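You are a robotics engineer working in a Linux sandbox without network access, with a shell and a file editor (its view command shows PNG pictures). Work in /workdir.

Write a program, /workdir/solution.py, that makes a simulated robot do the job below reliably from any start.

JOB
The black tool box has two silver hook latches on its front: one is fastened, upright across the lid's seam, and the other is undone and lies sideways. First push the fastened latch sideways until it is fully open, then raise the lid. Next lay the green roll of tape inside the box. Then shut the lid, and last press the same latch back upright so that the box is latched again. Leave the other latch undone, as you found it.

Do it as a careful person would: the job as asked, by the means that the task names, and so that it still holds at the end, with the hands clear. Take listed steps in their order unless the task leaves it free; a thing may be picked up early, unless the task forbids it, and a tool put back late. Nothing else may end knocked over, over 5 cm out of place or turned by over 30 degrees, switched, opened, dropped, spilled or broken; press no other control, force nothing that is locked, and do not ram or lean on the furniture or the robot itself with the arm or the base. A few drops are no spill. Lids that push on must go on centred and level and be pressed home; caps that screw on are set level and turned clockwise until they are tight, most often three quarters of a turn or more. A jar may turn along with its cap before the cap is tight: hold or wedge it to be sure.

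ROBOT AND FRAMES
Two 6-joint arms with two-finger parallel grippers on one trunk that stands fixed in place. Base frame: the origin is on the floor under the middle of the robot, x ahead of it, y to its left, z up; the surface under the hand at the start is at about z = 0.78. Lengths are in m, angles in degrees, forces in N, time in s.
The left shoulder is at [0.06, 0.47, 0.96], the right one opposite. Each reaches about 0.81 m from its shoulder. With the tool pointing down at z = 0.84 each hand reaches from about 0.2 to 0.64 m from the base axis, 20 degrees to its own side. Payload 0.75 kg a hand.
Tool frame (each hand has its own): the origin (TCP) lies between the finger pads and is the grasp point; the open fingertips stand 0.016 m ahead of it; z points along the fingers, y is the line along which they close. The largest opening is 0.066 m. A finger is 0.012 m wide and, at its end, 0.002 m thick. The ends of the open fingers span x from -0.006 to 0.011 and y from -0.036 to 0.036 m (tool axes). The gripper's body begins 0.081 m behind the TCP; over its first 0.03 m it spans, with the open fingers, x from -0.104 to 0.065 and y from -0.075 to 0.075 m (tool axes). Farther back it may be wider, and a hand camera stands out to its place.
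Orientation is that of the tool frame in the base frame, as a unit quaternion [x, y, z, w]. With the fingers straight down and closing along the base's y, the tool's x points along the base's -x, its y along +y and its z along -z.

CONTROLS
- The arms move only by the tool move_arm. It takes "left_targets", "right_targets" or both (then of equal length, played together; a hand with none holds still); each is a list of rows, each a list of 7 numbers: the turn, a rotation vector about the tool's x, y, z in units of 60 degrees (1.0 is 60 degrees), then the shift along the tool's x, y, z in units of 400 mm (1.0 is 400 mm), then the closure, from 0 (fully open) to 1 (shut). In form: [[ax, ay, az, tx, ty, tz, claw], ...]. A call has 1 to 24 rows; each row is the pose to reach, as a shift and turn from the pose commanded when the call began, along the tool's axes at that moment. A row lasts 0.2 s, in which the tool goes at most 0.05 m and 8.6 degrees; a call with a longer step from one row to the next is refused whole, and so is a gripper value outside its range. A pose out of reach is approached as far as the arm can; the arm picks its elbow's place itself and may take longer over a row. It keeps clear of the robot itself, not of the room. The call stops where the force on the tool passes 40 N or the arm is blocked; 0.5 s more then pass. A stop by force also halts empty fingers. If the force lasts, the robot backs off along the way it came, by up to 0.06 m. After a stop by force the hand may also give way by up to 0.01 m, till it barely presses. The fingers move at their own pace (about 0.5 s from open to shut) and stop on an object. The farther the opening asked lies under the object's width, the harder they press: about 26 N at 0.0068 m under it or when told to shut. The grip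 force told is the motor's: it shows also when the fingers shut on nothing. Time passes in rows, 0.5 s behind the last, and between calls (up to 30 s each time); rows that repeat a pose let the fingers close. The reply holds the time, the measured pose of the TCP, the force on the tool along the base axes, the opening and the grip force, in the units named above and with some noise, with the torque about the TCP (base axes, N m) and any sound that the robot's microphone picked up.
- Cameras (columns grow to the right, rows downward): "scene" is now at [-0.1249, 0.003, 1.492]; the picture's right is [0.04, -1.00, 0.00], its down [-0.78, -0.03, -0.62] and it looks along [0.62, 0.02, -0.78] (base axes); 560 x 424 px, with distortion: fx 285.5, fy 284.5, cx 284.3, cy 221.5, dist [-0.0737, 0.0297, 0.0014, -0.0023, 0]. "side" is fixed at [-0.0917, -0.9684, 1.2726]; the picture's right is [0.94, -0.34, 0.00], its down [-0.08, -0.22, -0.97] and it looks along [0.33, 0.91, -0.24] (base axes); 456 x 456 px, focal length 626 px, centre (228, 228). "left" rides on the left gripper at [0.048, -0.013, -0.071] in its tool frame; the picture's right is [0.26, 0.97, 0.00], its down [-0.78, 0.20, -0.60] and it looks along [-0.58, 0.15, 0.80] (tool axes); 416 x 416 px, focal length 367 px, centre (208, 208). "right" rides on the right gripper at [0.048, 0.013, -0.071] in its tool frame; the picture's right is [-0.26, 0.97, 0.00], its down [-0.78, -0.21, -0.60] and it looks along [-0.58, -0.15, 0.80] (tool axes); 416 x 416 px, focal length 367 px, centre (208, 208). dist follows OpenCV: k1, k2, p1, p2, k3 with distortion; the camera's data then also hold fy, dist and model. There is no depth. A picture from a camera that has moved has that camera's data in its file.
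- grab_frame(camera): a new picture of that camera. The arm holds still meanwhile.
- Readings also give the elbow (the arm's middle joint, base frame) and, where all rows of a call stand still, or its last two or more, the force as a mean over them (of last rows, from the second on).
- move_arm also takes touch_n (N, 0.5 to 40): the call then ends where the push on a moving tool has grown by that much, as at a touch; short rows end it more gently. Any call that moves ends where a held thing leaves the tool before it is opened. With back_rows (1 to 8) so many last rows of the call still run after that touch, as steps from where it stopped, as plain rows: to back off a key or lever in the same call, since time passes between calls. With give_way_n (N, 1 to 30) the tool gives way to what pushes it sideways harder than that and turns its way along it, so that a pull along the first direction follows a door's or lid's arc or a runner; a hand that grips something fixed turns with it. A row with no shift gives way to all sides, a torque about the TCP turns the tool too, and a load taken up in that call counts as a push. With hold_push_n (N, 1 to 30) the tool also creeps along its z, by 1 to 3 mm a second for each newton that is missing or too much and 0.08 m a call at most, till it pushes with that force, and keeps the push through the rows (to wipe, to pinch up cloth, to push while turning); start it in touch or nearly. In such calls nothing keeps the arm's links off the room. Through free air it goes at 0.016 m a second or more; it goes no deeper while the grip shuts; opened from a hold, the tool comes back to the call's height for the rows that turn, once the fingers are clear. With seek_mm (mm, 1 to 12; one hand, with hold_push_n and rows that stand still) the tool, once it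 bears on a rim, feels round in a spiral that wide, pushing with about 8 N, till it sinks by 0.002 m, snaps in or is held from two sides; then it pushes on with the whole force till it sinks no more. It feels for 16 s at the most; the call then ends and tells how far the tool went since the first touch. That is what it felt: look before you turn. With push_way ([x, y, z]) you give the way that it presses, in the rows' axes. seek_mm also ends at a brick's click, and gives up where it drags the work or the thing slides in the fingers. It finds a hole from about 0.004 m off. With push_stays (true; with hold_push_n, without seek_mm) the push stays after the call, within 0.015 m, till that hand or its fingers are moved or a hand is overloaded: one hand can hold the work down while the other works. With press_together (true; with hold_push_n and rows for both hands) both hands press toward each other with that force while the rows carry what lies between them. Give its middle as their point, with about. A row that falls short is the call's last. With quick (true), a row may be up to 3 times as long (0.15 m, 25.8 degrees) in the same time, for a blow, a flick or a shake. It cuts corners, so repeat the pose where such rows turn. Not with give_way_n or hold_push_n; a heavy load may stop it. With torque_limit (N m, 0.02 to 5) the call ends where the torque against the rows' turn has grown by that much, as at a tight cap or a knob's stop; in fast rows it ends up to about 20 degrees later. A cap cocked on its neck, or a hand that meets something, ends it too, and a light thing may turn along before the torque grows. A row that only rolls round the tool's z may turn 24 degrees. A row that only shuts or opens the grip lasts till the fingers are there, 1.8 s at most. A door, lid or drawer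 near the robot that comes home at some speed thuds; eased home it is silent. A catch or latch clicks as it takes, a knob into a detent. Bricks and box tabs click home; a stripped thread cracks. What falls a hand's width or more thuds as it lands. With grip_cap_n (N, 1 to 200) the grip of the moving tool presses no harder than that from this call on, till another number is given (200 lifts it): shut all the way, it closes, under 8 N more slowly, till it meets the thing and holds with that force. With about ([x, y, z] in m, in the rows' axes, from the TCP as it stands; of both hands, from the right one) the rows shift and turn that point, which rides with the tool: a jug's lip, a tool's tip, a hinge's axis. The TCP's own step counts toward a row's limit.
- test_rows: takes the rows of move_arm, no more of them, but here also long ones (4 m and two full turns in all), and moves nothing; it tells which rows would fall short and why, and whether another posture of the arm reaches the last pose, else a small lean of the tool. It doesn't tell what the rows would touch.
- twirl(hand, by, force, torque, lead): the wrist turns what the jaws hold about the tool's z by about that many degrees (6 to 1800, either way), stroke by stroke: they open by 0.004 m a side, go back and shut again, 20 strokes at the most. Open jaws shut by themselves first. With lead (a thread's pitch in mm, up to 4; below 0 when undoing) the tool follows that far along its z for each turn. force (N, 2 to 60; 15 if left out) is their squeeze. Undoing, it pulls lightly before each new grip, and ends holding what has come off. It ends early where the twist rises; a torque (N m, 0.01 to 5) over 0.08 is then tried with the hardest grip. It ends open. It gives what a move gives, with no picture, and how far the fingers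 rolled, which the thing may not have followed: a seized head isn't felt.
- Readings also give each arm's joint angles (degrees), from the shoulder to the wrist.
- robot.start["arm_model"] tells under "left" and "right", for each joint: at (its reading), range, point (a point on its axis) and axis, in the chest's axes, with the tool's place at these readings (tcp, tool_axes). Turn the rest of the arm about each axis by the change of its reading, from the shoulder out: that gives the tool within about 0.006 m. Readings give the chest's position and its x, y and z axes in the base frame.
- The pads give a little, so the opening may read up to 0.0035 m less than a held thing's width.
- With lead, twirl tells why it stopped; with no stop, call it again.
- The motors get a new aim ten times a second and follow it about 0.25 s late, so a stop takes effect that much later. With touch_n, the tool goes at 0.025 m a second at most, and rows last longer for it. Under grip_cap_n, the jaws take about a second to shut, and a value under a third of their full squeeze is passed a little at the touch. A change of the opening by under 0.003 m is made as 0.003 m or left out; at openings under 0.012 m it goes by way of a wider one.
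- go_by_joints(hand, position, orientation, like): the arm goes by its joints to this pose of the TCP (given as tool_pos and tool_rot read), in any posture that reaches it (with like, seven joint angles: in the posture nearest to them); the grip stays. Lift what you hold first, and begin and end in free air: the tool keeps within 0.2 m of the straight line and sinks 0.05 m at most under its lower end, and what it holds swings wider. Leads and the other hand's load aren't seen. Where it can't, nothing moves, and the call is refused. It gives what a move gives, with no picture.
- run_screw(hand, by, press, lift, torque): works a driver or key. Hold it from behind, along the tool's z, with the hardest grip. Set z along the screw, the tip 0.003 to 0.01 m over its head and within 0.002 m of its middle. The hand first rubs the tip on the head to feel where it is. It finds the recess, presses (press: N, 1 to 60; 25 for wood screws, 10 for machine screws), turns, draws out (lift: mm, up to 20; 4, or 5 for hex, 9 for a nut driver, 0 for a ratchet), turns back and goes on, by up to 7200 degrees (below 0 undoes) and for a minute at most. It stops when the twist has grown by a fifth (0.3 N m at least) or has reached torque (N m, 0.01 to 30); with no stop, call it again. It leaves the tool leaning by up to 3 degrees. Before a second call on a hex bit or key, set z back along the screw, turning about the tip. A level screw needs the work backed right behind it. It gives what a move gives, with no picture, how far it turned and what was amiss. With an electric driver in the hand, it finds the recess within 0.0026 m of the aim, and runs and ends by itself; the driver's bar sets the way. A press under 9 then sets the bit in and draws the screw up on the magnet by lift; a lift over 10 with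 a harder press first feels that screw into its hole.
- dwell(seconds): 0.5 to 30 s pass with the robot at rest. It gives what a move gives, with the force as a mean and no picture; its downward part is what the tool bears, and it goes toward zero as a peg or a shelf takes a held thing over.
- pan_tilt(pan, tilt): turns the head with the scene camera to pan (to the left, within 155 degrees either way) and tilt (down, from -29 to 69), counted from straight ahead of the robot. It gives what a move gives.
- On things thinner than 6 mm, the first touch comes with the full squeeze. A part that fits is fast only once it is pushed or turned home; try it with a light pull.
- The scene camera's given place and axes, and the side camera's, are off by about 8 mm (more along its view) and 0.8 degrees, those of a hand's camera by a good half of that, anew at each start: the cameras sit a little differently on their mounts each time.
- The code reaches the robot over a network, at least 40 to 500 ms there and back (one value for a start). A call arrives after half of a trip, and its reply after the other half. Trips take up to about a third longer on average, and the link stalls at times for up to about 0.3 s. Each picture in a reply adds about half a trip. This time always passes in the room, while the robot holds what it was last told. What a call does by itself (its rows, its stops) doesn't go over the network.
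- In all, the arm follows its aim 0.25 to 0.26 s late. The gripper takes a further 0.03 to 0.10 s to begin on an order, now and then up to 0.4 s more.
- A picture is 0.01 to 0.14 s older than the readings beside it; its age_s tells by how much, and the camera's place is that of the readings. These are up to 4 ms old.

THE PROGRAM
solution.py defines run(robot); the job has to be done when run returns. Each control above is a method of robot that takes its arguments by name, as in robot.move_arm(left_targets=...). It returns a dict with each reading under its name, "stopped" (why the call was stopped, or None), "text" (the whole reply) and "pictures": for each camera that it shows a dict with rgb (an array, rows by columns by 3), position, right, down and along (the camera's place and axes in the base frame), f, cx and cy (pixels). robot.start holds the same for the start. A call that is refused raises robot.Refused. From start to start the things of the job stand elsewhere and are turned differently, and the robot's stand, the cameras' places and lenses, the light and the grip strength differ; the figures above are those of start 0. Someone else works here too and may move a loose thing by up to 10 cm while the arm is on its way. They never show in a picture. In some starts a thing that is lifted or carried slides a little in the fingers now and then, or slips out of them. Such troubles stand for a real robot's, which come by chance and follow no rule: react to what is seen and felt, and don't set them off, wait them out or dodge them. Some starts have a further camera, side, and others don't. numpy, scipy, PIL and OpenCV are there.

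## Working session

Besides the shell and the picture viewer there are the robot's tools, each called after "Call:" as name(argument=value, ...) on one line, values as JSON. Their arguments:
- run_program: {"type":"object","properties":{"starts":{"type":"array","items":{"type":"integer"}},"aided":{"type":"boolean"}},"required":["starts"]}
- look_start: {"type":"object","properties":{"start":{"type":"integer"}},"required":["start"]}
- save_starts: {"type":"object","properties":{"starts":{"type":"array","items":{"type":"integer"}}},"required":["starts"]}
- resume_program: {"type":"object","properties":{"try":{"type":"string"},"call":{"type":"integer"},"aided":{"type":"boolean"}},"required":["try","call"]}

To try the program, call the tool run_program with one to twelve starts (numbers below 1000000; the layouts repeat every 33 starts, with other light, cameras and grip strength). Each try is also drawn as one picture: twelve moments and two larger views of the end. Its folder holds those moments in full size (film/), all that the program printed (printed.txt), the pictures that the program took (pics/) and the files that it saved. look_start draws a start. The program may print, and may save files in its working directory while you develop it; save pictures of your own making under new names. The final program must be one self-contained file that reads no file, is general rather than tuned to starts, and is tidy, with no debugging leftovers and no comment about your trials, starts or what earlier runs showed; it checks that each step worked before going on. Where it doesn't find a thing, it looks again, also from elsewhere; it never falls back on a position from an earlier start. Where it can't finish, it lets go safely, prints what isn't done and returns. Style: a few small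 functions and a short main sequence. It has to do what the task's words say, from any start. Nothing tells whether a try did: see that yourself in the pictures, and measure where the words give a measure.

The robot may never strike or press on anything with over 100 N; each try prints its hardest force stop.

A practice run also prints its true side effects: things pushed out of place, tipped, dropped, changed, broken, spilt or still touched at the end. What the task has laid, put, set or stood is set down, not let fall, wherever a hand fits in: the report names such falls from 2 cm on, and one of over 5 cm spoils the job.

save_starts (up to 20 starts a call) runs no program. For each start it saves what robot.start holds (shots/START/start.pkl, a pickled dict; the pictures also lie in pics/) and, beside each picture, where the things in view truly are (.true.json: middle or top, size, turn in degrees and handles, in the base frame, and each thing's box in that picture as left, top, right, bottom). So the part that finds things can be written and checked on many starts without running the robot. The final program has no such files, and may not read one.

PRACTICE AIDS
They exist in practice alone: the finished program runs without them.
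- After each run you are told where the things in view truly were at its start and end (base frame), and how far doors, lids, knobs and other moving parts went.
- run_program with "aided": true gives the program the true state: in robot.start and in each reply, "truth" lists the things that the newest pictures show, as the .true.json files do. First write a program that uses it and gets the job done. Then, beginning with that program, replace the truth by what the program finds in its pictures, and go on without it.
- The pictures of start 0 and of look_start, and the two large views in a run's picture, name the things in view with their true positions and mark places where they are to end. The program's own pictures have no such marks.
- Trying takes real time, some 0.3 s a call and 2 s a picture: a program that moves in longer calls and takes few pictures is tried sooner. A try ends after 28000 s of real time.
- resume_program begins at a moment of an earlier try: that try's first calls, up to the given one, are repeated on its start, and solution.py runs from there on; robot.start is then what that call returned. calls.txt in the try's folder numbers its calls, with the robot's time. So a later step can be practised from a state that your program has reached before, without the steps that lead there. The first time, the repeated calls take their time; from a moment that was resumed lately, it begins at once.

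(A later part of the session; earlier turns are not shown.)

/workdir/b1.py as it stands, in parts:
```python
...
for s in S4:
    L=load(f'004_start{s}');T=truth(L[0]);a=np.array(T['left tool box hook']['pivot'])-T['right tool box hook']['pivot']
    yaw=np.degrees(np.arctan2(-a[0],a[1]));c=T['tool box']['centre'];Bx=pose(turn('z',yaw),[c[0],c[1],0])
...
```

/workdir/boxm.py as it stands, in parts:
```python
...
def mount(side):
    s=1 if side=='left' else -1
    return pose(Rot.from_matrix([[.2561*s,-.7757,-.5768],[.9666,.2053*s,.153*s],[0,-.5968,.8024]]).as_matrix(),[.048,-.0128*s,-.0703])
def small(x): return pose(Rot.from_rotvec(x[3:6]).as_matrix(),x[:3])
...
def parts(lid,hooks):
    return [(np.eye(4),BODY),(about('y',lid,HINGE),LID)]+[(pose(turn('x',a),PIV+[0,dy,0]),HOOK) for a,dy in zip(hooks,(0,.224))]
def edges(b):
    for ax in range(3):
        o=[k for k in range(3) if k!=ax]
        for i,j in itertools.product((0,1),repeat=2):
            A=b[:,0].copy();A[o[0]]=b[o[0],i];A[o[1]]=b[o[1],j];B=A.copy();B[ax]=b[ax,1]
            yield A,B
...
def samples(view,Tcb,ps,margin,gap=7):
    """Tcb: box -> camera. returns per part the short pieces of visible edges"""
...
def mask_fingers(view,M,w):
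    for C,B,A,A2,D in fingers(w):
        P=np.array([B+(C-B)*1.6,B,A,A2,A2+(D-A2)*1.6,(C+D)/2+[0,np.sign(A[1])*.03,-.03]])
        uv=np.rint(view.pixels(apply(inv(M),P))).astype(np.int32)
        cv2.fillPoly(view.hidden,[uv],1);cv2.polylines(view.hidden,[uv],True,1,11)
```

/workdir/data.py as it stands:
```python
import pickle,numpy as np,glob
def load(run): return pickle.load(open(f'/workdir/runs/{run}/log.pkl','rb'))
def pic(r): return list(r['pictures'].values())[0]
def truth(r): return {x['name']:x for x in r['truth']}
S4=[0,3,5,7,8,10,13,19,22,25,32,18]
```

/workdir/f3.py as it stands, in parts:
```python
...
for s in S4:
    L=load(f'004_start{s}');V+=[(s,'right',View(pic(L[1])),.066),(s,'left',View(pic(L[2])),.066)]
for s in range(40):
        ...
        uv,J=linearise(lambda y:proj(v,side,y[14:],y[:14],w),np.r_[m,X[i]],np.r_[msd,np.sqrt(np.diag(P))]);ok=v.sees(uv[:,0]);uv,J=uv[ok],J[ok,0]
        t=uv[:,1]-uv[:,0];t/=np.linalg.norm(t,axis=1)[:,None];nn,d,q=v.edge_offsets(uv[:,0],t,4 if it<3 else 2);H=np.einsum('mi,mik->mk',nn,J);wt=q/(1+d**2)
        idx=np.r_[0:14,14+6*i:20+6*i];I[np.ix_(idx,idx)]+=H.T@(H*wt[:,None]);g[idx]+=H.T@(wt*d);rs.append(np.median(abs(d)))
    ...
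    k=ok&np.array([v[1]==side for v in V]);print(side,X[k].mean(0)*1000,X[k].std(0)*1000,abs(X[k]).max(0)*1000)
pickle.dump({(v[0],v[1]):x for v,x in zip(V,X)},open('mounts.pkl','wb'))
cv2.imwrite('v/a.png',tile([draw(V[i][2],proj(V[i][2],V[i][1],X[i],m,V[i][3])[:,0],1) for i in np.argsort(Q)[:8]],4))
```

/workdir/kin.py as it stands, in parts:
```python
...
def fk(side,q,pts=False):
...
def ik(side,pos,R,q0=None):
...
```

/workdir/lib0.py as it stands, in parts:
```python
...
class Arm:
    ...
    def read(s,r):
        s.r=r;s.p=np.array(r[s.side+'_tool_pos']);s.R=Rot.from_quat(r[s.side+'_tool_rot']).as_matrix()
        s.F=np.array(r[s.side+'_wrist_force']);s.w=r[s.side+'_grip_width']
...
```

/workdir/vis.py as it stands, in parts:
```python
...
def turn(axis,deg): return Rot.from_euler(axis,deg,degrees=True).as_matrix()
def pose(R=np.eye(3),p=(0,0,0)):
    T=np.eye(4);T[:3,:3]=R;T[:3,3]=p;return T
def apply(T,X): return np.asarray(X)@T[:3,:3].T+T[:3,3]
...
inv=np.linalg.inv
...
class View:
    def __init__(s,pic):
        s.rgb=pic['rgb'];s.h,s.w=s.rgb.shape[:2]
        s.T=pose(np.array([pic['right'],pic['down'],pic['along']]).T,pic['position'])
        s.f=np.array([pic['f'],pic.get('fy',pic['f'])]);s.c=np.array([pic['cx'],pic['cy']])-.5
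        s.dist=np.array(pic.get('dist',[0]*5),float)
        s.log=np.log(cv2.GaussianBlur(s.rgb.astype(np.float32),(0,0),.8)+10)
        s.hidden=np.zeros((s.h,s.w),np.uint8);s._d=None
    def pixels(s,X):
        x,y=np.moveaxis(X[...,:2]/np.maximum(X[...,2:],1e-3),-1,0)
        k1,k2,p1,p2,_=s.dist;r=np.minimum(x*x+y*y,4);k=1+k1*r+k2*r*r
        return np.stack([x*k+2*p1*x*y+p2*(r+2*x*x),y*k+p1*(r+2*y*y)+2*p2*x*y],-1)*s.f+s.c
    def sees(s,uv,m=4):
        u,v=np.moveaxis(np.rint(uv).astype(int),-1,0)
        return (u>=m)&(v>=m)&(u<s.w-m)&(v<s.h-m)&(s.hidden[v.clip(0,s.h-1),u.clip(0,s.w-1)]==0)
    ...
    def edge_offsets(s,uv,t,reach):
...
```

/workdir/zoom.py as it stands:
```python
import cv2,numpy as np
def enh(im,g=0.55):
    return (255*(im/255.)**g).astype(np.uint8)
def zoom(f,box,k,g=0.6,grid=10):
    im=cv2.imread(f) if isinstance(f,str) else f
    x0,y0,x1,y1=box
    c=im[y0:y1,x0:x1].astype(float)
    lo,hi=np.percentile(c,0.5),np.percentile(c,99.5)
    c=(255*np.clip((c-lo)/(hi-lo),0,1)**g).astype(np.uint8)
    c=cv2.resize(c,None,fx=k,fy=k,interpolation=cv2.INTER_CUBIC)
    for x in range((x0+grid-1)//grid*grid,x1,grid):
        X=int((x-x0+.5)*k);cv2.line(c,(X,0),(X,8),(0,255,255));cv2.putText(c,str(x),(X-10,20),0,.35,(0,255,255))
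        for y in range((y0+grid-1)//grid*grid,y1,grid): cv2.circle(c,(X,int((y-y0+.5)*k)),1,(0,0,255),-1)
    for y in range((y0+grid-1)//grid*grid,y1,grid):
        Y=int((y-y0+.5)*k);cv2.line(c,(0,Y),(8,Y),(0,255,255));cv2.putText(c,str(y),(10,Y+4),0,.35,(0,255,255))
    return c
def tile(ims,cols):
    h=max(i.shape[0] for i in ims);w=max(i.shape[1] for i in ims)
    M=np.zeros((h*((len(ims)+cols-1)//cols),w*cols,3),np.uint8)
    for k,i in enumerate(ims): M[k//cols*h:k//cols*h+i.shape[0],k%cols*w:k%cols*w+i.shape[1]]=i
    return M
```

View /workdir/v/a.png

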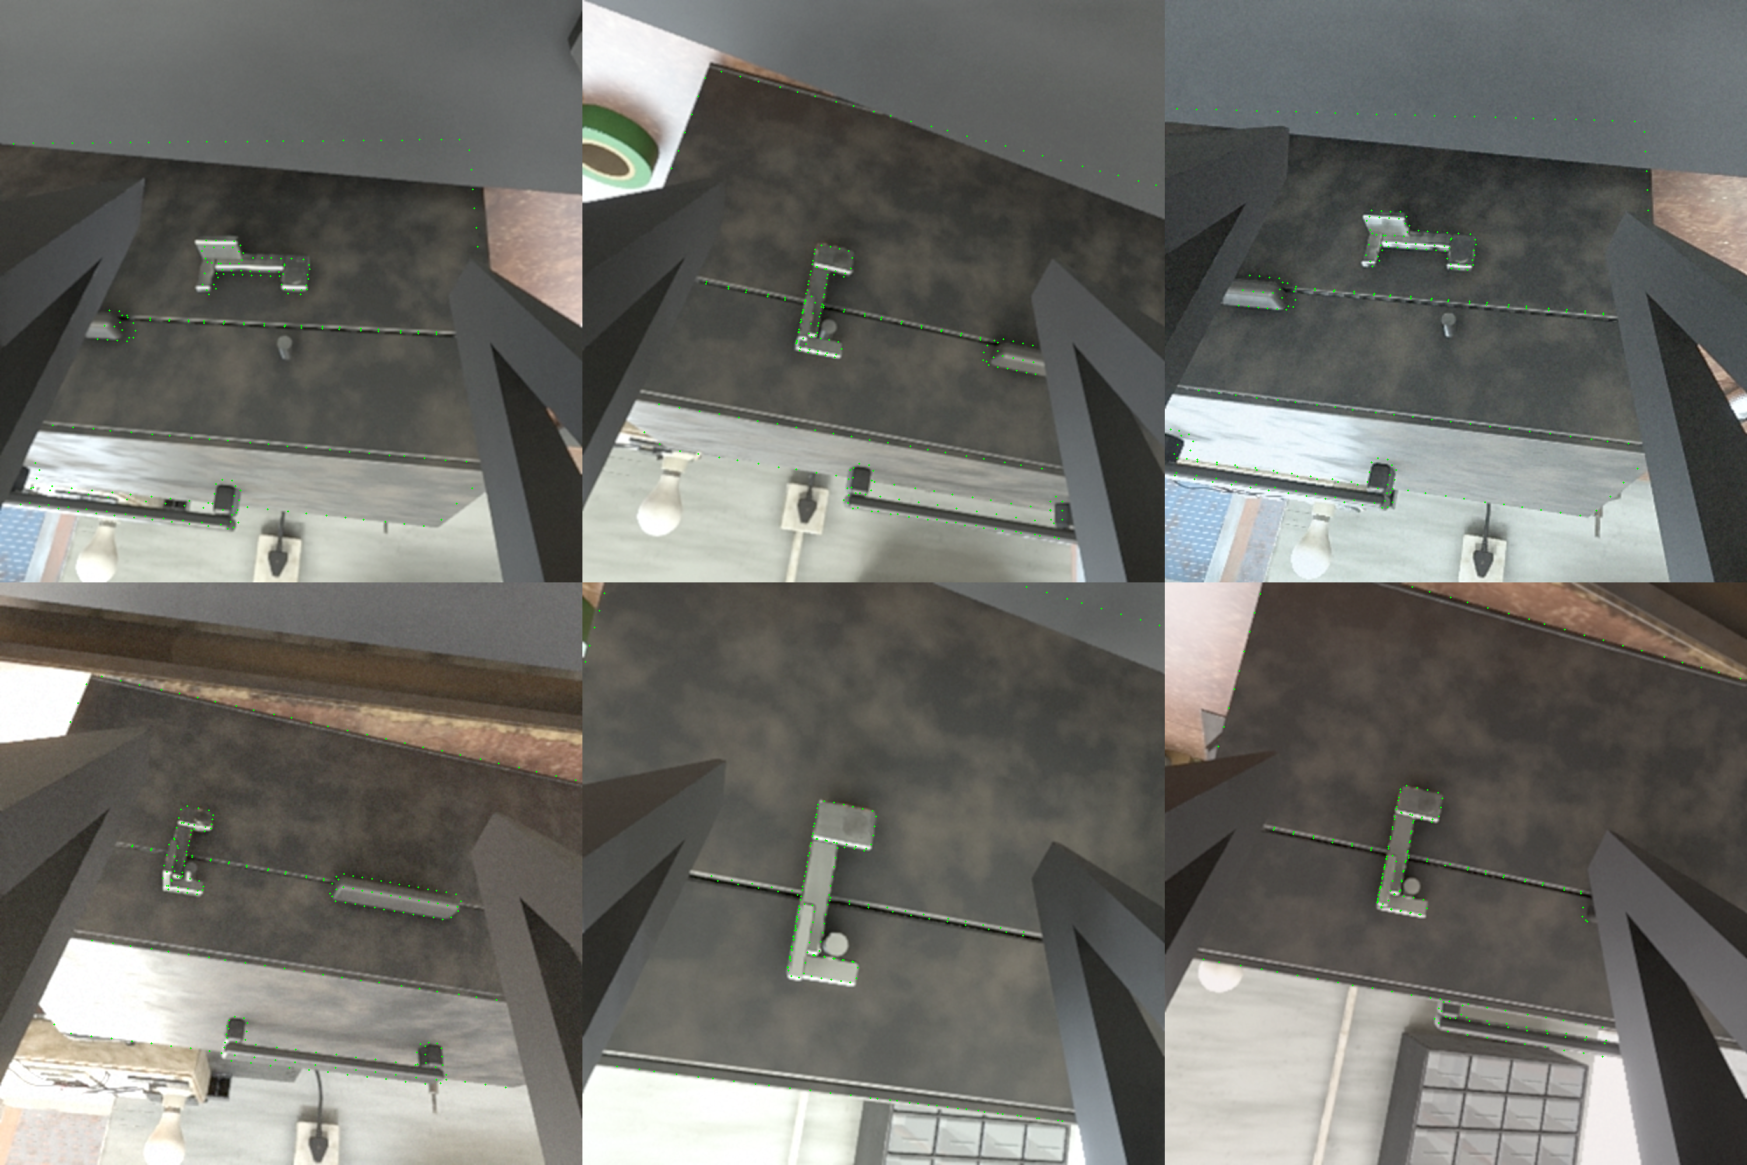

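```bash
cd /workdir; cat > b2.py <<'E'
import boxm
from boxm import *
from data import *
import kin
np.set_printoptions(precision=1,suppress=True,linewidth=170)
MO=pickle.load(open('mounts.pkl','rb'));out=pickle.load(open('b1.pkl','rb'))
# joint-offset model
def jac(side,q):
    p0,R0=kin.fk(side,q);J=[]
    for i in (0,1,3,4,5,6):
        d=np.zeros(7);d[i]=.01;p,R=kin.fk(side,q+d);J.append(np.r_[p-p0,Rot.from_matrix(R@R0.T).as_rotvec()]/np.radians(.01))
    return np.array(J).T
rows=[]
for s in S4:
    o=[x for x in out if x[0]==s and x[1]=='left'];A=[];b=[];Js=[]
    for _,side,i,Tt,x,C,q in o:
        qq,e=kin.ik(side,Tt[:3,3],Tt[:3,:3]);J=jac(side,qq);W=np.diag([1/.0015]*3+[1/.006]*3);A.append(W@J);b.append(W@x);Js.append(J)
    dq=np.linalg.lstsq(np.vstack(A),np.concatenate(b),rcond=None)[0]
    r=np.array([x[4]-J@dq for x,J in zip(o,Js)]);r0=np.array([x[4] for x in o]);r0-=r0.mean(0)
    print(s,'dq',np.degrees(dq),'rms mm',np.sqrt((r[:,:3]**2).mean(0))*1000,'deg',np.degrees(np.sqrt((r[:,3:]**2).mean(0))),' const model',np.sqrt((r0[:,:3]**2).mean(0))*1000,np.degrees(np.sqrt((r0[:,3:]**2).mean(0))));rows.append(r)
print(np.mean(rows,0)*np.r_[[1000]*3,[57.3]*3])
E
python3 b2.py
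cat > b3.py <<'E'
import boxm
from boxm import *
from data import *
np.set_printoptions(precision=1,suppress=True,linewidth=170)
MO=pickle.load(open('mounts.pkl','rb'));out=pickle.load(open('b1.pkl','rb'))
from collections import defaultdict
res=defaultdict(list)
for s in S4:
    L=load(f'004_start{s}');T=truth(L[0]);a=np.array(T['left tool box hook']['pivot'])-T['right tool box hook']['pivot']
    yaw=np.degrees(np.arctan2(-a[0],a[1]));c=T['tool box']['centre'];Bx=pose(turn('z',yaw),[c[0],c[1],0])
    for _,side,i,Tt,x,C,q in [o for o in out if o[0]==s]:
        v=View(pic(L[i]));M=mount(side)@small(MO[s,side]);mask_fingers(v,M,.066)
        Tcb=inv(pose(Rot.from_rotvec(x[3:]).as_matrix()@Tt[:3,:3],Tt[:3,3]+x[:3])@M)@Bx
        ps=parts(0,(0,90))
        for k,((Tp,_),S) in enumerate(zip(ps,samples(v,Tcb,ps,0))):
            if not len(S): continue
            uv=v.pixels(apply(Tcb@Tp,S));ok=v.sees(uv[:,0]);uv=uv[ok];S=S[ok]
            if not len(S): continue
            t=uv[:,1]-uv[:,0];t/=np.linalg.norm(t,axis=1)[:,None];n,d,qq=v.edge_offsets(uv[:,0],t,4)
            for j in range(len(S)):
                ax=np.argmax(abs(S[j,1]-S[j,0]));o=[a for a in range(3) if a!=ax]
                g=[n[j]@(v.pixels(apply(Tcb@Tp,S[j,0]+np.eye(3)[a]*.001))-uv[j,0]) for a in o]
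                res[min(k,2),'xyz'[ax],tuple((S[j,0,o]*1000).round(1).tolist())].append((*g,d[j],qq[j]))
for k in sorted(res):
    a=np.array(res[k])
    if len(a)<40: continue
    w=a[:,3].copy()
    for _ in range(5):
        x=np.linalg.solve(a[:,:2].T@(a[:,:2]*w[:,None])+np.eye(2)*20,a[:,:2].T@(w*a[:,2]));r=a[:,2]-a[:,:2]@x;w=a[:,3]/(1+r**2)
    print(k,len(a),'q %.2f'%a[:,3].mean(),'shift',x,'mad %.1f'%np.median(abs(r)))
E
python3 b3.py
```

```text
0 dq [ 1.6 -0.2 -0.   1.  -2.2  0.8] rms mm [3.2 1.2 1.6] deg [0.5 0.2 0.3]  const model [2.4 1.2 3.4] [0.6 0.5 0.5]
3 dq [-1.1 -1.   0.7  2.9  1.4  0.9] rms mm [2.8 1.3 1.9] deg [0.2 0.8 0.3]  const model [2.9 3.2 1.8] [0.6 1.3 0.5]
5 dq [ 0.7 -0.5 -0.3  0.8 -0.6  1.4] rms mm [2.8 1.4 2.8] deg [0.2 0.5 0.2]  const model [2.1 1.2 3.1] [0.1 0.6 0.3]
7 dq [ 0.6 -0.1 -0.1  0.1 -0.4  1.7] rms mm [1.  0.6 1.2] deg [0.1 0.3 0.3]  const model [1.  0.6 1.5] [0.4 0.3 0.4]
8 dq [-0.2  0.5 -0.  -2.4 -0.  -2.4] rms mm [2.8 1.3 1.8] deg [0.2 0.5 0.2]  const model [2.6 1.9 3.2] [0.4 0.2 0.2]
10 dq [-0.7 -0.2 -0.5  0.1  2.1 -1.2] rms mm [1.5 1.  1.3] deg [0.3 0.6 0.3]  const model [0.7 1.1 1.4] [0.3 0.9 0.4]
13 dq [ 0.6  0.2 -0.1 -1.3  0.7 -1.3] rms mm [1.3 2.1 1.6] deg [0.2 0.6 0.3]  const model [1.8 0.8 1. ] [0.3 0.6 0.3]
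19 dq [ 0.9  0.  -0.5 -0.2 -0.6  0.3] rms mm [1.6 0.4 1.5] deg [0.1 0.6 0.3]  const model [2.  0.8 1.8] [0.1 0.6 0.4]
22 dq [ 1.7  0.5 -1.4 -3.5  0.1  1.7] rms mm [1.7 0.8 1.2] deg [0.2 0.3 0.1]  const model [4.2 4.7 1.8] [0.6 0.3 1. ]
25 dq [ 0.  -0.2 -0.5 -0.   0.5 -1.8] rms mm [2.3 2.  1. ] deg [0.3 0.5 0.4]  const model [2.2 2.4 0.7] [0.2 0.4 0.2]
32 dq [ 0.3 -0.1 -0.9  1.4  0.5 -1.2] rms mm [4.4 2.1 2.7] deg [0.3 0.7 0.4]  const model [3.7 1.8 2.7] [0.4 0.6 0.2]
18 dq [-0.3 -0.2 -0.2 -0.2  1.4  1.9] rms mm [1.4 0.9 0.4] deg [0.1 0.1 0.2]  const model [1.  1.4 0.6] [0.8 0.3 0.3]
[[ 1.6  0.5  1.  -0.   0.1  0.1]
 [-0.2  0.6  0.6  0.1  0.2 -0.1]
 [-0.9  0.3  0.1  0.1  0.3 -0.1]
 [-1.7  0.8 -1.2  0.  -0.5 -0.2]
 [-1.1 -0.4 -0.7  0.  -0.2 -0.2]
 [-0.9 -0.1  1.7  0.   0.3  0.2]
 [ 2.3 -0.1  0.2  0.1  0.1  0.3]]
(0, 'x', (-200.0, 780.0)) 97 q 0.98 shift [0.2 0. ] mad 0.3
(0, 'x', (-200.0, 903.0)) 74 q 0.97 shift [0.2 0. ] mad 0.6
(0, 'y', (-104.0, 780.0)) 1700 q 0.81 shift [-0. -0.] mad 0.3
(0, 'y', (-104.0, 903.0)) 1680 q 1.00 shift [0.3 0.7] mad 0.4
(0, 'z', (-104.0, -200.0)) 509 q 0.98 shift [-0.1  0. ] mad 0.3
(0, 'z', (-104.0, 200.0)) 85 q 0.93 shift [-0.   0.1] mad 0.3
(0, 'z', (104.0, -200.0)) 72 q 1.00 shift [0.  0.2] mad 0.5
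(1, 'x', (-200.0, 904.0)) 74 q 0.97 shift [0.2 0. ] mad 0.6
(1, 'x', (-200.0, 959.5)) 229 q 0.98 shift [-0.5  0.1] mad 0.5
(1, 'x', (-35.0, 908.0)) 104 q 1.00 shift [0.5 0.1] mad 1.6
(1, 'x', (-35.0, 916.0)) 108 q 0.98 shift [ 0.  -0.5] mad 0.9
(1, 'x', (35.0, 916.0)) 63 q 0.95 shift [-0.2 -0.2] mad 0.6
(1, 'x', (200.0, 959.5)) 44 q 0.89 shift [0.1 0. ] mad 0.5
(1, 'y', (-120.0, 908.0)) 619 q 1.00 shift [ 2.3 -0.3] mad 0.6
(1, 'y', (-120.0, 916.0)) 642 q 0.99 shift [-1.4  0. ] mad 0.5
(1, 'y', (-104.0, 904.0)) 1671 q 1.00 shift [ 0.5 -0.2] mad 0.3
(1, 'y', (-104.0, 916.0)) 650 q 1.00 shift [-1.2  0. ] mad 0.3
(1, 'y', (-104.0, 959.5)) 2378 q 1.00 shift [ 0.1 -0. ] mad 0.2
(1, 'y', (-9.0, 976.0)) 766 q 1.00 shift [1.  0.3] mad 0.4
(1, 'y', (-9.0, 984.0)) 838 q 1.00 shift [-0.9 -2.1] mad 0.6
(1, 'y', (-7.0, 959.5)) 184 q 1.00 shift [0.1 0.9] mad 0.2
(1, 'y', (-7.0, 976.0)) 121 q 1.00 shift [0.  0.1] mad 0.2
(1, 'y', (9.0, 976.0)) 137 q 1.00 shift [-0.1  0.8] mad 0.6
(1, 'y', (9.0, 984.0)) 583 q 0.97 shift [ 0.1 -0.6] mad 0.5
(1, 'y', (104.0, 959.5)) 927 q 0.95 shift [-0.  -0.1] mad 0.4
(1, 'z', (-120.0, -35.0)) 102 q 0.94 shift [ 0.2 -0.2] mad 1.3
(1, 'z', (-120.0, 35.0)) 54 q 0.66 shift [ 0.1 -0.2] mad 0.9
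(1, 'z', (-104.0, -200.0)) 416 q 1.00 shift [0.3 0. ] mad 0.3
(1, 'z', (-104.0, -35.0)) 82 q 0.95 shift [-0.2  0.6] mad 1.8
(1, 'z', (-9.0, -75.0)) 98 q 0.99 shift [-0.   0.4] mad 0.5
(1, 'z', (-9.0, 75.0)) 47 q 0.99 shift [ 0.3 -0.3] mad 1.1
(1, 'z', (-7.0, -74.0)) 190 q 1.00 shift [-0.2 -0.2] mad 0.4
(1, 'z', (-7.0, -62.0)) 195 q 1.00 shift [ 0.1 -1.3] mad 0.5
(1, 'z', (-7.0, 62.0)) 112 q 0.99 shift [-0.1  1.2] mad 0.6
(1, 'z', (-7.0, 74.0)) 89 q 1.00 shift [-0.   0.2] mad 0.3
(1, 'z', (7.0, -74.0)) 153 q 0.97 shift [0.2 0.2] mad 1.1
(1, 'z', (7.0, 62.0)) 75 q 0.98 shift [-0.2  0.5] mad 0.5
(1, 'z', (9.0, -75.0)) 82 q 0.94 shift [-0.2  0.6] mad 1.2
(1, 'z', (104.0, -200.0)) 84 q 1.00 shift [-0.  -0.3] mad 0.5
(2, 'x', (-12.0, 27.0)) 107 q 1.00 shift [-0.2  0.4] mad 0.6
(2, 'x', (-12.0, 46.0)) 125 q 1.00 shift [-0.  -0.5] mad 0.5
(2, 'x', (-8.0, 27.0)) 60 q 1.00 shift [-0.4 -0.4] mad 0.6
(2, 'x', (-8.0, 46.0)) 140 q 1.00 shift [-0.5  0.2] mad 0.5
(2, 'y', (-16.0, 27.0)) 101 q 0.97 shift [ 0.1 -0.2] mad 0.7
(2, 'y', (-16.0, 46.0)) 114 q 1.00 shift [-0.3 -0.2] mad 0.5
(2, 'y', (-2.0, -6.0)) 375 q 0.99 shift [ 0.4 -0.2] mad 0.3
(2, 'y', (-2.0, 6.0)) 555 q 1.00 shift [-0.2  0.3] mad 1.0
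(2, 'y', (-2.0, 40.0)) 455 q 1.00 shift [ 0.  -0.1] mad 0.6
(2, 'y', (-2.0, 46.0)) 584 q 1.00 shift [-0.9  0.8] mad 1.0
(2, 'y', (2.0, 6.0)) 177 q 1.00 shift [-0.2 -0.6] mad 0.6
(2, 'y', (2.0, 40.0)) 66 q 1.00 shift [-0.3  0.2] mad 0.8
(2, 'y', (2.0, 46.0)) 450 q 1.00 shift [-1.   0.7] mad 0.4
(2, 'z', (-16.0, -12.0)) 443 q 1.00 shift [ 0.3 -0. ] mad 0.4
(2, 'z', (-16.0, -8.0)) 441 q 1.00 shift [-0.6 -0.3] mad 0.4
(2, 'z', (-2.0, -12.0)) 1157 q 1.00 shift [ 0.7 -0. ] mad 0.4
(2, 'z', (-2.0, -8.0)) 193 q 0.99 shift [ 0.3 -0.3] mad 0.9
(2, 'z', (-2.0, -4.0)) 639 q 1.00 shift [-0.5  0.1] mad 0.4
(2, 'z', (-2.0, 6.0)) 248 q 1.00 shift [-0.1  0.1] mad 0.4
(2, 'z', (-2.0, 8.0)) 133 q 1.00 shift [ 0.1 -0.1] mad 0.4
(2, 'z', (2.0, -12.0)) 735 q 1.00 shift [-1.3  0.1] mad 0.4
(2, 'z', (2.0, -4.0)) 347 q 1.00 shift [-0.2  0.2] mad 0.3
(2, 'z', (2.0, 6.0)) 67 q 1.00 shift [-0.2 -0.1] mad 0.4
```

```bash
mkdir -p /workdir/src; cd /workdir/src; cat > a_base.py <<'E'
"""Unlatch the tool box, open it, lay the tape inside, shut it and latch it again."""
import itertools

import cv2
import numpy as np
from numpy.linalg import inv, norm
from scipy.spatial.transform import Rotation


# ---------------------------------------------------------------- geometry

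def turn(axis, degrees):
    return Rotation.from_euler(axis, degrees, degrees=True).as_matrix()


def spin(vector):
    return Rotation.from_rotvec(vector).as_matrix()


def rotvec(matrix):
    return Rotation.from_matrix(matrix).as_rotvec()


def pose(rotation=np.eye(3), position=(0, 0, 0)):
    frame = np.eye(4)
    frame[:3, :3], frame[:3, 3] = rotation, position
    return frame


def apply(frame, points):
    return np.asarray(points) @ frame[:3, :3].T + frame[:3, 3]


def nudge(frame, twist):
    """The frame shifted by twist[:3] and turned about its origin by twist[3:]."""
    return pose(spin(twist[3:]) @ frame[:3, :3], frame[:3, 3] + twist[:3])


def gap(target, frame):
    """The twist that nudges frame onto target."""
    return np.r_[target[:3, 3] - frame[:3, 3], rotvec(target[:3, :3] @ frame[:3, :3].T)]


def tool(point, pitch=0, yaw=0, roll=0, at=(0, 0, 0)):
    """Tool pose with its point `at` on `point`. Pitch 0 points down, 90 ahead."""
    rotation = turn("z", yaw) @ turn("y", -pitch) @ np.diag([-1., 1, -1]) @ turn("z", roll)
    return pose(rotation, np.asarray(point) - rotation @ at)


def cuboids(*millimetres):
    return np.array(millimetres, float).reshape(-1, 3, 2) / 1000


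# Shapes in the box's frame: origin on the floor under its middle, x to its back, y to the left.
TABLE = 0.78
HINGE = np.array([0.106, 0, 0.904])
PIVOTS = np.array([[-0.108, -0.112, 0.881], [-0.108, 0.112, 0.881]])
BODY = cuboids((-104, 104, -200, 200, 780, 903))
LID = cuboids((-104, 104, -200, 200, 904, 959.5), (-120, -104, -35, 35, 909, 916),
              (-9, 9, -75, 75, 976, 983), (-7, 7, -74, -62, 960, 976), (-7, 7, 62, 74, 960, 976))
HOOK = cuboids((-2, 2, -12, 6, -6, 6), (-2, 2, -12, -4, 6, 40), (-2, 2, -12, 8, 40, 46),
               (-16, -2, -12, -8, 27, 46))
DECK = cuboids((-400, 165, -700, 700, 700, 830))


def lid_frame(degrees):
    rotation = turn("y", degrees)
    return pose(rotation, HINGE - rotation @ HINGE)


def hook_frame(hook, degrees):
    return pose(turn("x", degrees), PIVOTS[hook])


def finger_outlines(width):
    """For each finger, the corners of its outline as the hand camera sees it (tool frame)."""
    one = np.array([[-14.5, 3, -24], [-0.7, -0.7, 16], [8.8, -0.7, 16], [8.8, 1.5, 16],
                    [14.9, 14.2, -14]]) / 1000 + [0, width / 2, 0]
    return one, one * [1, -1, 1]


def pieces_along(corners, count):
    """Short pieces (start, end) spread along each side of a polyline."""
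    share = (np.arange(count)[:, None, None] + [[1], [1.1]]) / (count + 1)
    return np.concatenate([a + share * (b - a) for a, b in corners])


# ---------------------------------------------------------------- pictures

class View:
    """One picture with its camera, and the edges in it."""
    BINS = 12

    def __init__(self, picture):
        self.rgb = picture["rgb"]
        self.height, self.width = self.rgb.shape[:2]
        axes = np.array([picture["right"], picture["down"], picture["along"]]).T
        self.frame = pose(spin(rotvec(axes)), picture["position"])
        self.focal = np.array([picture["f"], picture.get("fy", picture["f"])])
        self.centre = np.array([picture["cx"], picture["cy"]]) - 0.5
        self.dist = np.array(picture.get("dist", [0] * 5), float)
        self.log = np.log(cv2.GaussianBlur(self.rgb.astype(np.float32), (0, 0), 0.8) + 10)
        self.hidden = np.zeros((self.height, self.width), np.uint8)

    def pixels(self, points):
        """Project points given in the camera's frame."""
        x, y = np.moveaxis(points[..., :2] / np.maximum(points[..., 2:], 1e-3), -1, 0)
        k1, k2, p1, p2, _ = self.dist
        r = np.minimum(x * x + y * y, 4)
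        k = 1 + k1 * r + k2 * r * r
        return np.stack([x * k + 2 * p1 * x * y + p2 * (r + 2 * x * x),
                         y * k + 2 * p2 * x * y + p1 * (r + 2 * y * y)], -1) * self.focal + self.centre

    def cells(self, pixels):
        u, v = np.moveaxis(np.rint(pixels).astype(int), -1, 0)
        return v.clip(0, self.height - 1), u.clip(0, self.width - 1)

    def shows(self, pixels):
        v, u = self.cells(pixels)
        inside = (u > 3) & (v > 3) & (u < self.width - 4) & (v < self.height - 4)
        return inside & (self.hidden[v, u] == 0)

    def hide(self, points):
        """Leave out the part of the picture that these points (camera frame) span."""
        hull = cv2.convexHull(np.rint(self.pixels(points)).astype(np.int32))
        cv2.fillPoly(self.hidden, [hull], 1)
        cv2.polylines(self.hidden, [hull], True, 1, 11)

    def line_distances(self):
        """For each direction, every pixel's distance to a straight edge that runs that way."""
        canvas = np.full((self.BINS, self.height, self.width), 255, np.uint8)
        for plane in (self.log.mean(2), self.log[..., 0]):
            grey = np.clip((plane - np.log(14)) * 86, 0, 255).astype(np.uint8)
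            lines = cv2.createLineSegmentDetector().detect(grey)[0]
            for x0, y0, x1, y1 in [] if lines is None else lines.reshape(-1, 4).tolist():
                if np.hypot(x1 - x0, y1 - y0) > 7:
                    low = int(np.floor(np.arctan2(y1 - y0, x1 - x0) / np.pi * self.BINS))
                    for k in (low, low + 1):
                        cv2.line(canvas[k % self.BINS], (round(x0), round(y0)), (round(x1), round(y1)), 0)
        return np.array([cv2.distanceTransform(c, cv2.DIST_L2, 3) for c in canvas])

    def edge_offsets(self, pieces, reach):
        """For each piece: its normal, how far off the nearest clear edge lies, and its clarity."""
        along = pieces[:, 1] - pieces[:, 0]
        along /= norm(along, axis=1)[:, None] + 1e-9
        normal = np.c_[-along[:, 1], along[:, 0]]
        steps = np.arange(-reach - 1, reach + 1.1, 0.5)
        grid = (pieces[:, 0, None, None] + normal[:, None, None] * steps[:, None, None]
                + along[:, None, None] * np.arange(-3, 4)[:, None]).astype(np.float32)
        profile = cv2.remap(self.log, grid.reshape(len(grid), -1, 2), None, cv2.INTER_LINEAR,
                            borderMode=cv2.BORDER_REPLICATE).reshape(len(grid), -1, 7, 3).mean(2)
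        slope = norm(profile[:, 2:] - profile[:, :-2], axis=2) / np.sqrt(3)
        low, mid, high, steps = slope[:, :-2], slope[:, 1:-1], slope[:, 2:], steps[2:-2]
        peak = (mid >= low) & (mid > high)
        best = np.arange(len(grid)), np.argmax(peak * np.sqrt(mid) * np.exp(-(steps / reach) ** 2 / 2), 1)
        shift = peak * (high - low) / np.maximum(2 * mid - low - high, 1e-6) / 4
        return normal, steps[best[1]] + shift[best], (peak * np.clip(mid / 0.02 - 0.6, 0, 1))[best]


def edges_of(cuboid):
    for axis, i, j in itertools.product(range(3), (0, 1), (0, 1)):
        start = cuboid[range(3), np.roll([0, i, j], axis)]
        yield start, np.where(np.arange(3) == axis, cuboid[:, 1], start)


def in_shadow(points, eye, cuboid):
    """Which points does the cuboid hide from the eye?"""
    rays = eye - points
    rays[np.abs(rays) < 1e-9] = 1e-9
    share = ((cuboid + [2e-4, -2e-4]).T[:, None] - points) / rays
    return share.min(0).max(1).clip(0) < share.max(0).min(1).clip(None, 1)


def visible_pieces(view, frame, shape, obstacles, margin):
    """Short pieces of a shape's edges that the camera sees. Frames lead into the camera's."""
    found = [np.zeros((0, 2, 3))]
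    for start, end in (edge for cuboid in shape for edge in edges_of(cuboid)):
        points = np.linspace(start, end, 200)
        seen = apply(frame, points)
        pixels = view.pixels(seen)
        keep = (seen[:, 2] > 0.03) & (pixels > -margin).all(1)
        keep &= (pixels < np.add([view.width, view.height], margin)).all(1)
        run = np.r_[0, np.cumsum(norm(np.diff(pixels[keep], axis=0), axis=1))]
        length = norm(end - start)
        if run[-1] >= 5:
            count = max(1, round(run[-1] / np.clip(view.focal[0] / 30 * (length / 0.1) ** 0.3, 4, 14)))
            points = points[keep][np.searchsorted(run, (np.arange(count) + 0.5) / count * run[-1])]
            found.append(np.stack([points, points + (end - start) / length / 1000], 1))
    pieces = np.concatenate(found)
    for other, solids in obstacles:
        for cuboid in solids:
            points = apply(inv(other) @ frame, pieces[:, 0])
            pieces = pieces[~in_shadow(points, inv(other)[:3, 3], cuboid)]
    return pieces


# A model is a function (state, margin) -> projection, and a projection a function
# state -> pixels of the edge pieces that were visible when it was made.

def linearise(project, state, free):
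    pixels = project(state)
    slopes = np.zeros((len(pixels), 2, len(state)))
    for k in free:
        slopes[..., k] = (project(state + 1e-5 * (np.arange(len(state)) == k)) - pixels)[:, 0] / 1e-5
    return pixels, slopes


def search(view, model, mean, cov, free, rng, count=2500):
    """The likely state whose edges lie best on the picture's lines, by narrowing random trials."""
    distances = view.line_distances()
    root = np.zeros((len(mean), len(free)))
    root[free] = np.linalg.cholesky(cov[np.ix_(free, free)])
    trials, best = 1.15 * rng.standard_normal((2 * count, len(free))), np.zeros(len(free))
    for margin in (60, 60, 60, 15, 15, 15, 15, 15, 15):
        state = mean + root @ best
        pieces, slopes = linearise(model(state, margin), state, free)
        if len(pieces) < 10:
            break
        du, dv = (pieces[:, 1] - pieces[:, 0]).T
        bins = np.rint(np.arctan2(dv, du) / np.pi * view.BINS).astype(int) % view.BINS
        moves = (trials - best) @ (slopes @ root).reshape(-1, len(free)).T
        pixels = (pieces[:, 0] + moves.reshape(len(trials), -1, 2)).astype(np.float32)
        scale = np.clip(np.median(norm(pixels.std(0), axis=1)) / 3, 2, 14)
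        hits = 1 / (1 + (distances[(bins, *view.cells(pixels))] / scale) ** 2)
        score = np.where(view.shows(pixels), hits, 0.4).mean(1) - 0.002 * (trials ** 2).sum(1)
        elite = trials[np.argsort(-score)[:60]]
        best = elite[:5].mean(0)
        jitter = rng.multivariate_normal(0 * best, np.atleast_2d(np.cov(elite.T)), count)
        trials = np.r_[elite, rng.choice(elite, count) + jitter * rng.uniform(0.1, 0.8, (count, 1))]
    return mean + root @ best


def refine(view, model, state, mean, cov, free, noise):
    """Pull the model onto the nearest edges. Gives the state, its covariance and the share matched."""
    for reach in (6, 4, 3, 2.5, 2, 2):
        pieces, slopes = linearise(model(state, 0), state, free)
        keep = view.shows(pieces[:, 0])
        if keep.sum() < 25:
            return mean, cov, 0.0
        normal, offset, clarity = view.edge_offsets(pieces[keep], reach)
        rows, step = np.einsum("mi,mik->mk", normal, slopes[keep]), 0 * state
        for _ in range(4):
            weight = clarity / (1 + ((offset - rows @ step) / reach * 2) ** 2) / noise ** 2
            sharper = inv(inv(cov) + rows.T @ (rows * weight[:, None]))
            step = sharper @ (rows.T @ (weight * offset) + inv(cov) @ (mean - state))
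        state = state + step
    return state, (sharper + sharper.T) / 2, float(np.mean(clarity * (np.abs(offset) < 1.5)))


def fit(view, model, mean, cov, free, enough, noise=3.0):
    """The best of a few searches; it ends early with one that matches well enough."""
    rng, results = np.random.default_rng(0), []
    while len(results) < 3 and not any(r[2] >= enough for r in results):
        results.append(refine(view, model, search(view, model, mean, cov, free, rng), mean, cov, free, noise))
    return max(results, key=lambda r: r[2])
E
cd ..; cat > t_scene.py <<'E'
exec(open('src/a_base.py').read())
from data import *
from zoom import tile
import time
np.set_printoptions(precision=1,suppress=True,linewidth=170)
def draw(view,uv,k=2,g=.7):
    im=cv2.resize((255*(view.rgb[...,::-1]/255.)**g).astype(np.uint8),None,fx=k,fy=k,interpolation=cv2.INTER_CUBIC)
    for (u,v),ok in zip(uv,view.shows(uv)):
        if ok: cv2.circle(im,(int((u+.5)*k),int((v+.5)*k)),1,(0,255,0),-1)
    return im
import json
cases=[(s,pic(load(f'004_start{s}')[0])) for s in S4]+[(s,pickle.load(open(f'shots/{s}/start.pkl','rb'))['pictures']['scene']) for s in range(0,40,2)]
ims=[]
for s,p in cases:
    T={t['name']:t for t in json.load(open(f'shots/{s}/pics/000_scene.true.json'))['things']}['tool box']
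    v=View(p)
    def fr(x):
        cam=inv(v.frame@nudge(np.eye(4),x[3:]));b=cam@pose(turn('z',np.degrees(x[2])),[x[0],x[1],0])
        return [(b,BODY),(b,LID),(b@hook_frame(0,0),HOOK),(b@hook_frame(1,90),HOOK),(cam,DECK)]
    def model(x,m):
        F=fr(x);S=[visible_pieces(v,f,sh,F,m) for f,sh in F[:4]]
        return lambda x:v.pixels(np.concatenate([apply(f,p) for (f,_),p in zip(fr(x),S)]))
    t=time.time()
    x,C,q=fit(v,model,np.r_[.37,.14,np.zeros(7)],np.diag(np.r_[.06,.08,.2,.004,.004,.008,[.012]*3]**2),list(range(9)),.8,noise=2)
    print(s,(x[:2]-T['centre'][:2])*1000,round(np.degrees(x[2])-T['yaw']-90,1),round(q,2),np.sqrt(np.diag(C))[:3]*1000,round(time.time()-t,1));ims.append((q,draw(v,model(x,0)(x)[:,0],2)[200:700,150:800]))
ims.sort(key=lambda a:a[0]);cv2.imwrite('v/a.png',tile([i for _,i in ims[:4]],2))
E
python3 t_scene.py
```

```text
0 [-16.1   2.3] 0.7 0.92 [ 7.8  9.1 15.2] 0.5
3 [1.9 7.7] -0.3 0.98 [ 8.1  8.7 14.5] 0.5
5 [-3.9  5. ] 2.0 0.97 [ 8.   9.2 15.5] 0.5
7 [-4.8  4.9] 0.4 0.96 [ 8.2  9.5 16.3] 0.5
8 [ 4.7 -7.8] -0.7 0.94 [ 8.1  9.  15.4] 0.5
10 [-16.1  -5.8] 1.0 0.95 [ 8.2  9.7 16.8] 0.5
13 [-15.3 -11.6] 1.3 0.86 [ 8.3  9.1 15.3] 0.5
19 [-6.  -5.9] -0.7 0.95 [ 7.9  9.4 15.7] 0.5
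22 [-1.8  0. ] 0.5 0.95 [ 8.   8.6 14.8] 0.5
25 [-11.6  -0.2] -1.3 0.92 [ 8.   9.5 16.4] 0.5
32 [3.4 7.9] 1.0 0.92 [ 8.2  8.9 15.3] 0.5
18 [-0.6  2.8] 1.6 0.95 [ 8.1  9.8 16.7] 0.5
0 [-15.2   3.6] 1.0 0.93 [ 7.9  9.1 15.2] 0.5
2 [4.8 7.6] 0.3 0.93 [ 8.3  9.6 16.1] 0.5
4 [1.5 6.4] 0.2 0.91 [ 7.8  9.3 15.5] 0.5
6 [-4.3  8.3] -0.2 0.93 [ 7.7  9.1 15.1] 0.5
8 [ 1.3 -5.7] -0.8 0.92 [ 8.4  9.  15.1] 0.5
10 [-16.9  -9.8] 0.8 0.93 [ 8.7 10.1 16.7] 0.5
12 [ 2.3 -6.2] 0.2 0.94 [ 7.8  9.  15.3] 0.5
14 [-19.8  -1. ] 1.0 0.95 [ 8.1  9.4 15.9] 0.5
16 [-1.2 -6.3] -0.4 0.95 [ 8.3  9.7 15.6] 0.5
18 [-0.6  3. ] 1.1 0.95 [ 8.6  9.8 16.2] 0.5
20 [ 3.4 11.5] -0.4 0.94 [ 7.5  9.2 15.3] 0.5
22 [ 0.  -0.2] 0.8 0.92 [ 7.9  8.7 14.9] 0.5
24 [-5.3  3.6] 0.5 0.96 [ 7.8  8.9 14.6] 0.5
26 [-2.8  2.7] -0.4 0.92 [ 8.1  9.9 16.3] 0.5
28 [-11.9   0.2] -0.4 0.91 [ 8.2  9.6 16.6] 0.5
30 [-0.6  7. ] 1.3 0.9 [ 8.4  9.6 16.3] 0.5
32 [1.6 9. ] 0.5 0.96 [ 7.8  9.2 15.8] 0.5
34 [6.9 1.2] 0.8 0.95 [ 8.2  9.7 15.9] 0.5
36 [-4.7 -8.1] -0.6 0.96 [ 7.4  8.4 13.6] 0.5
38 [-0.1 -0.6] -0.2 0.97 [ 7.2  8.7 14.6] 0.5
```

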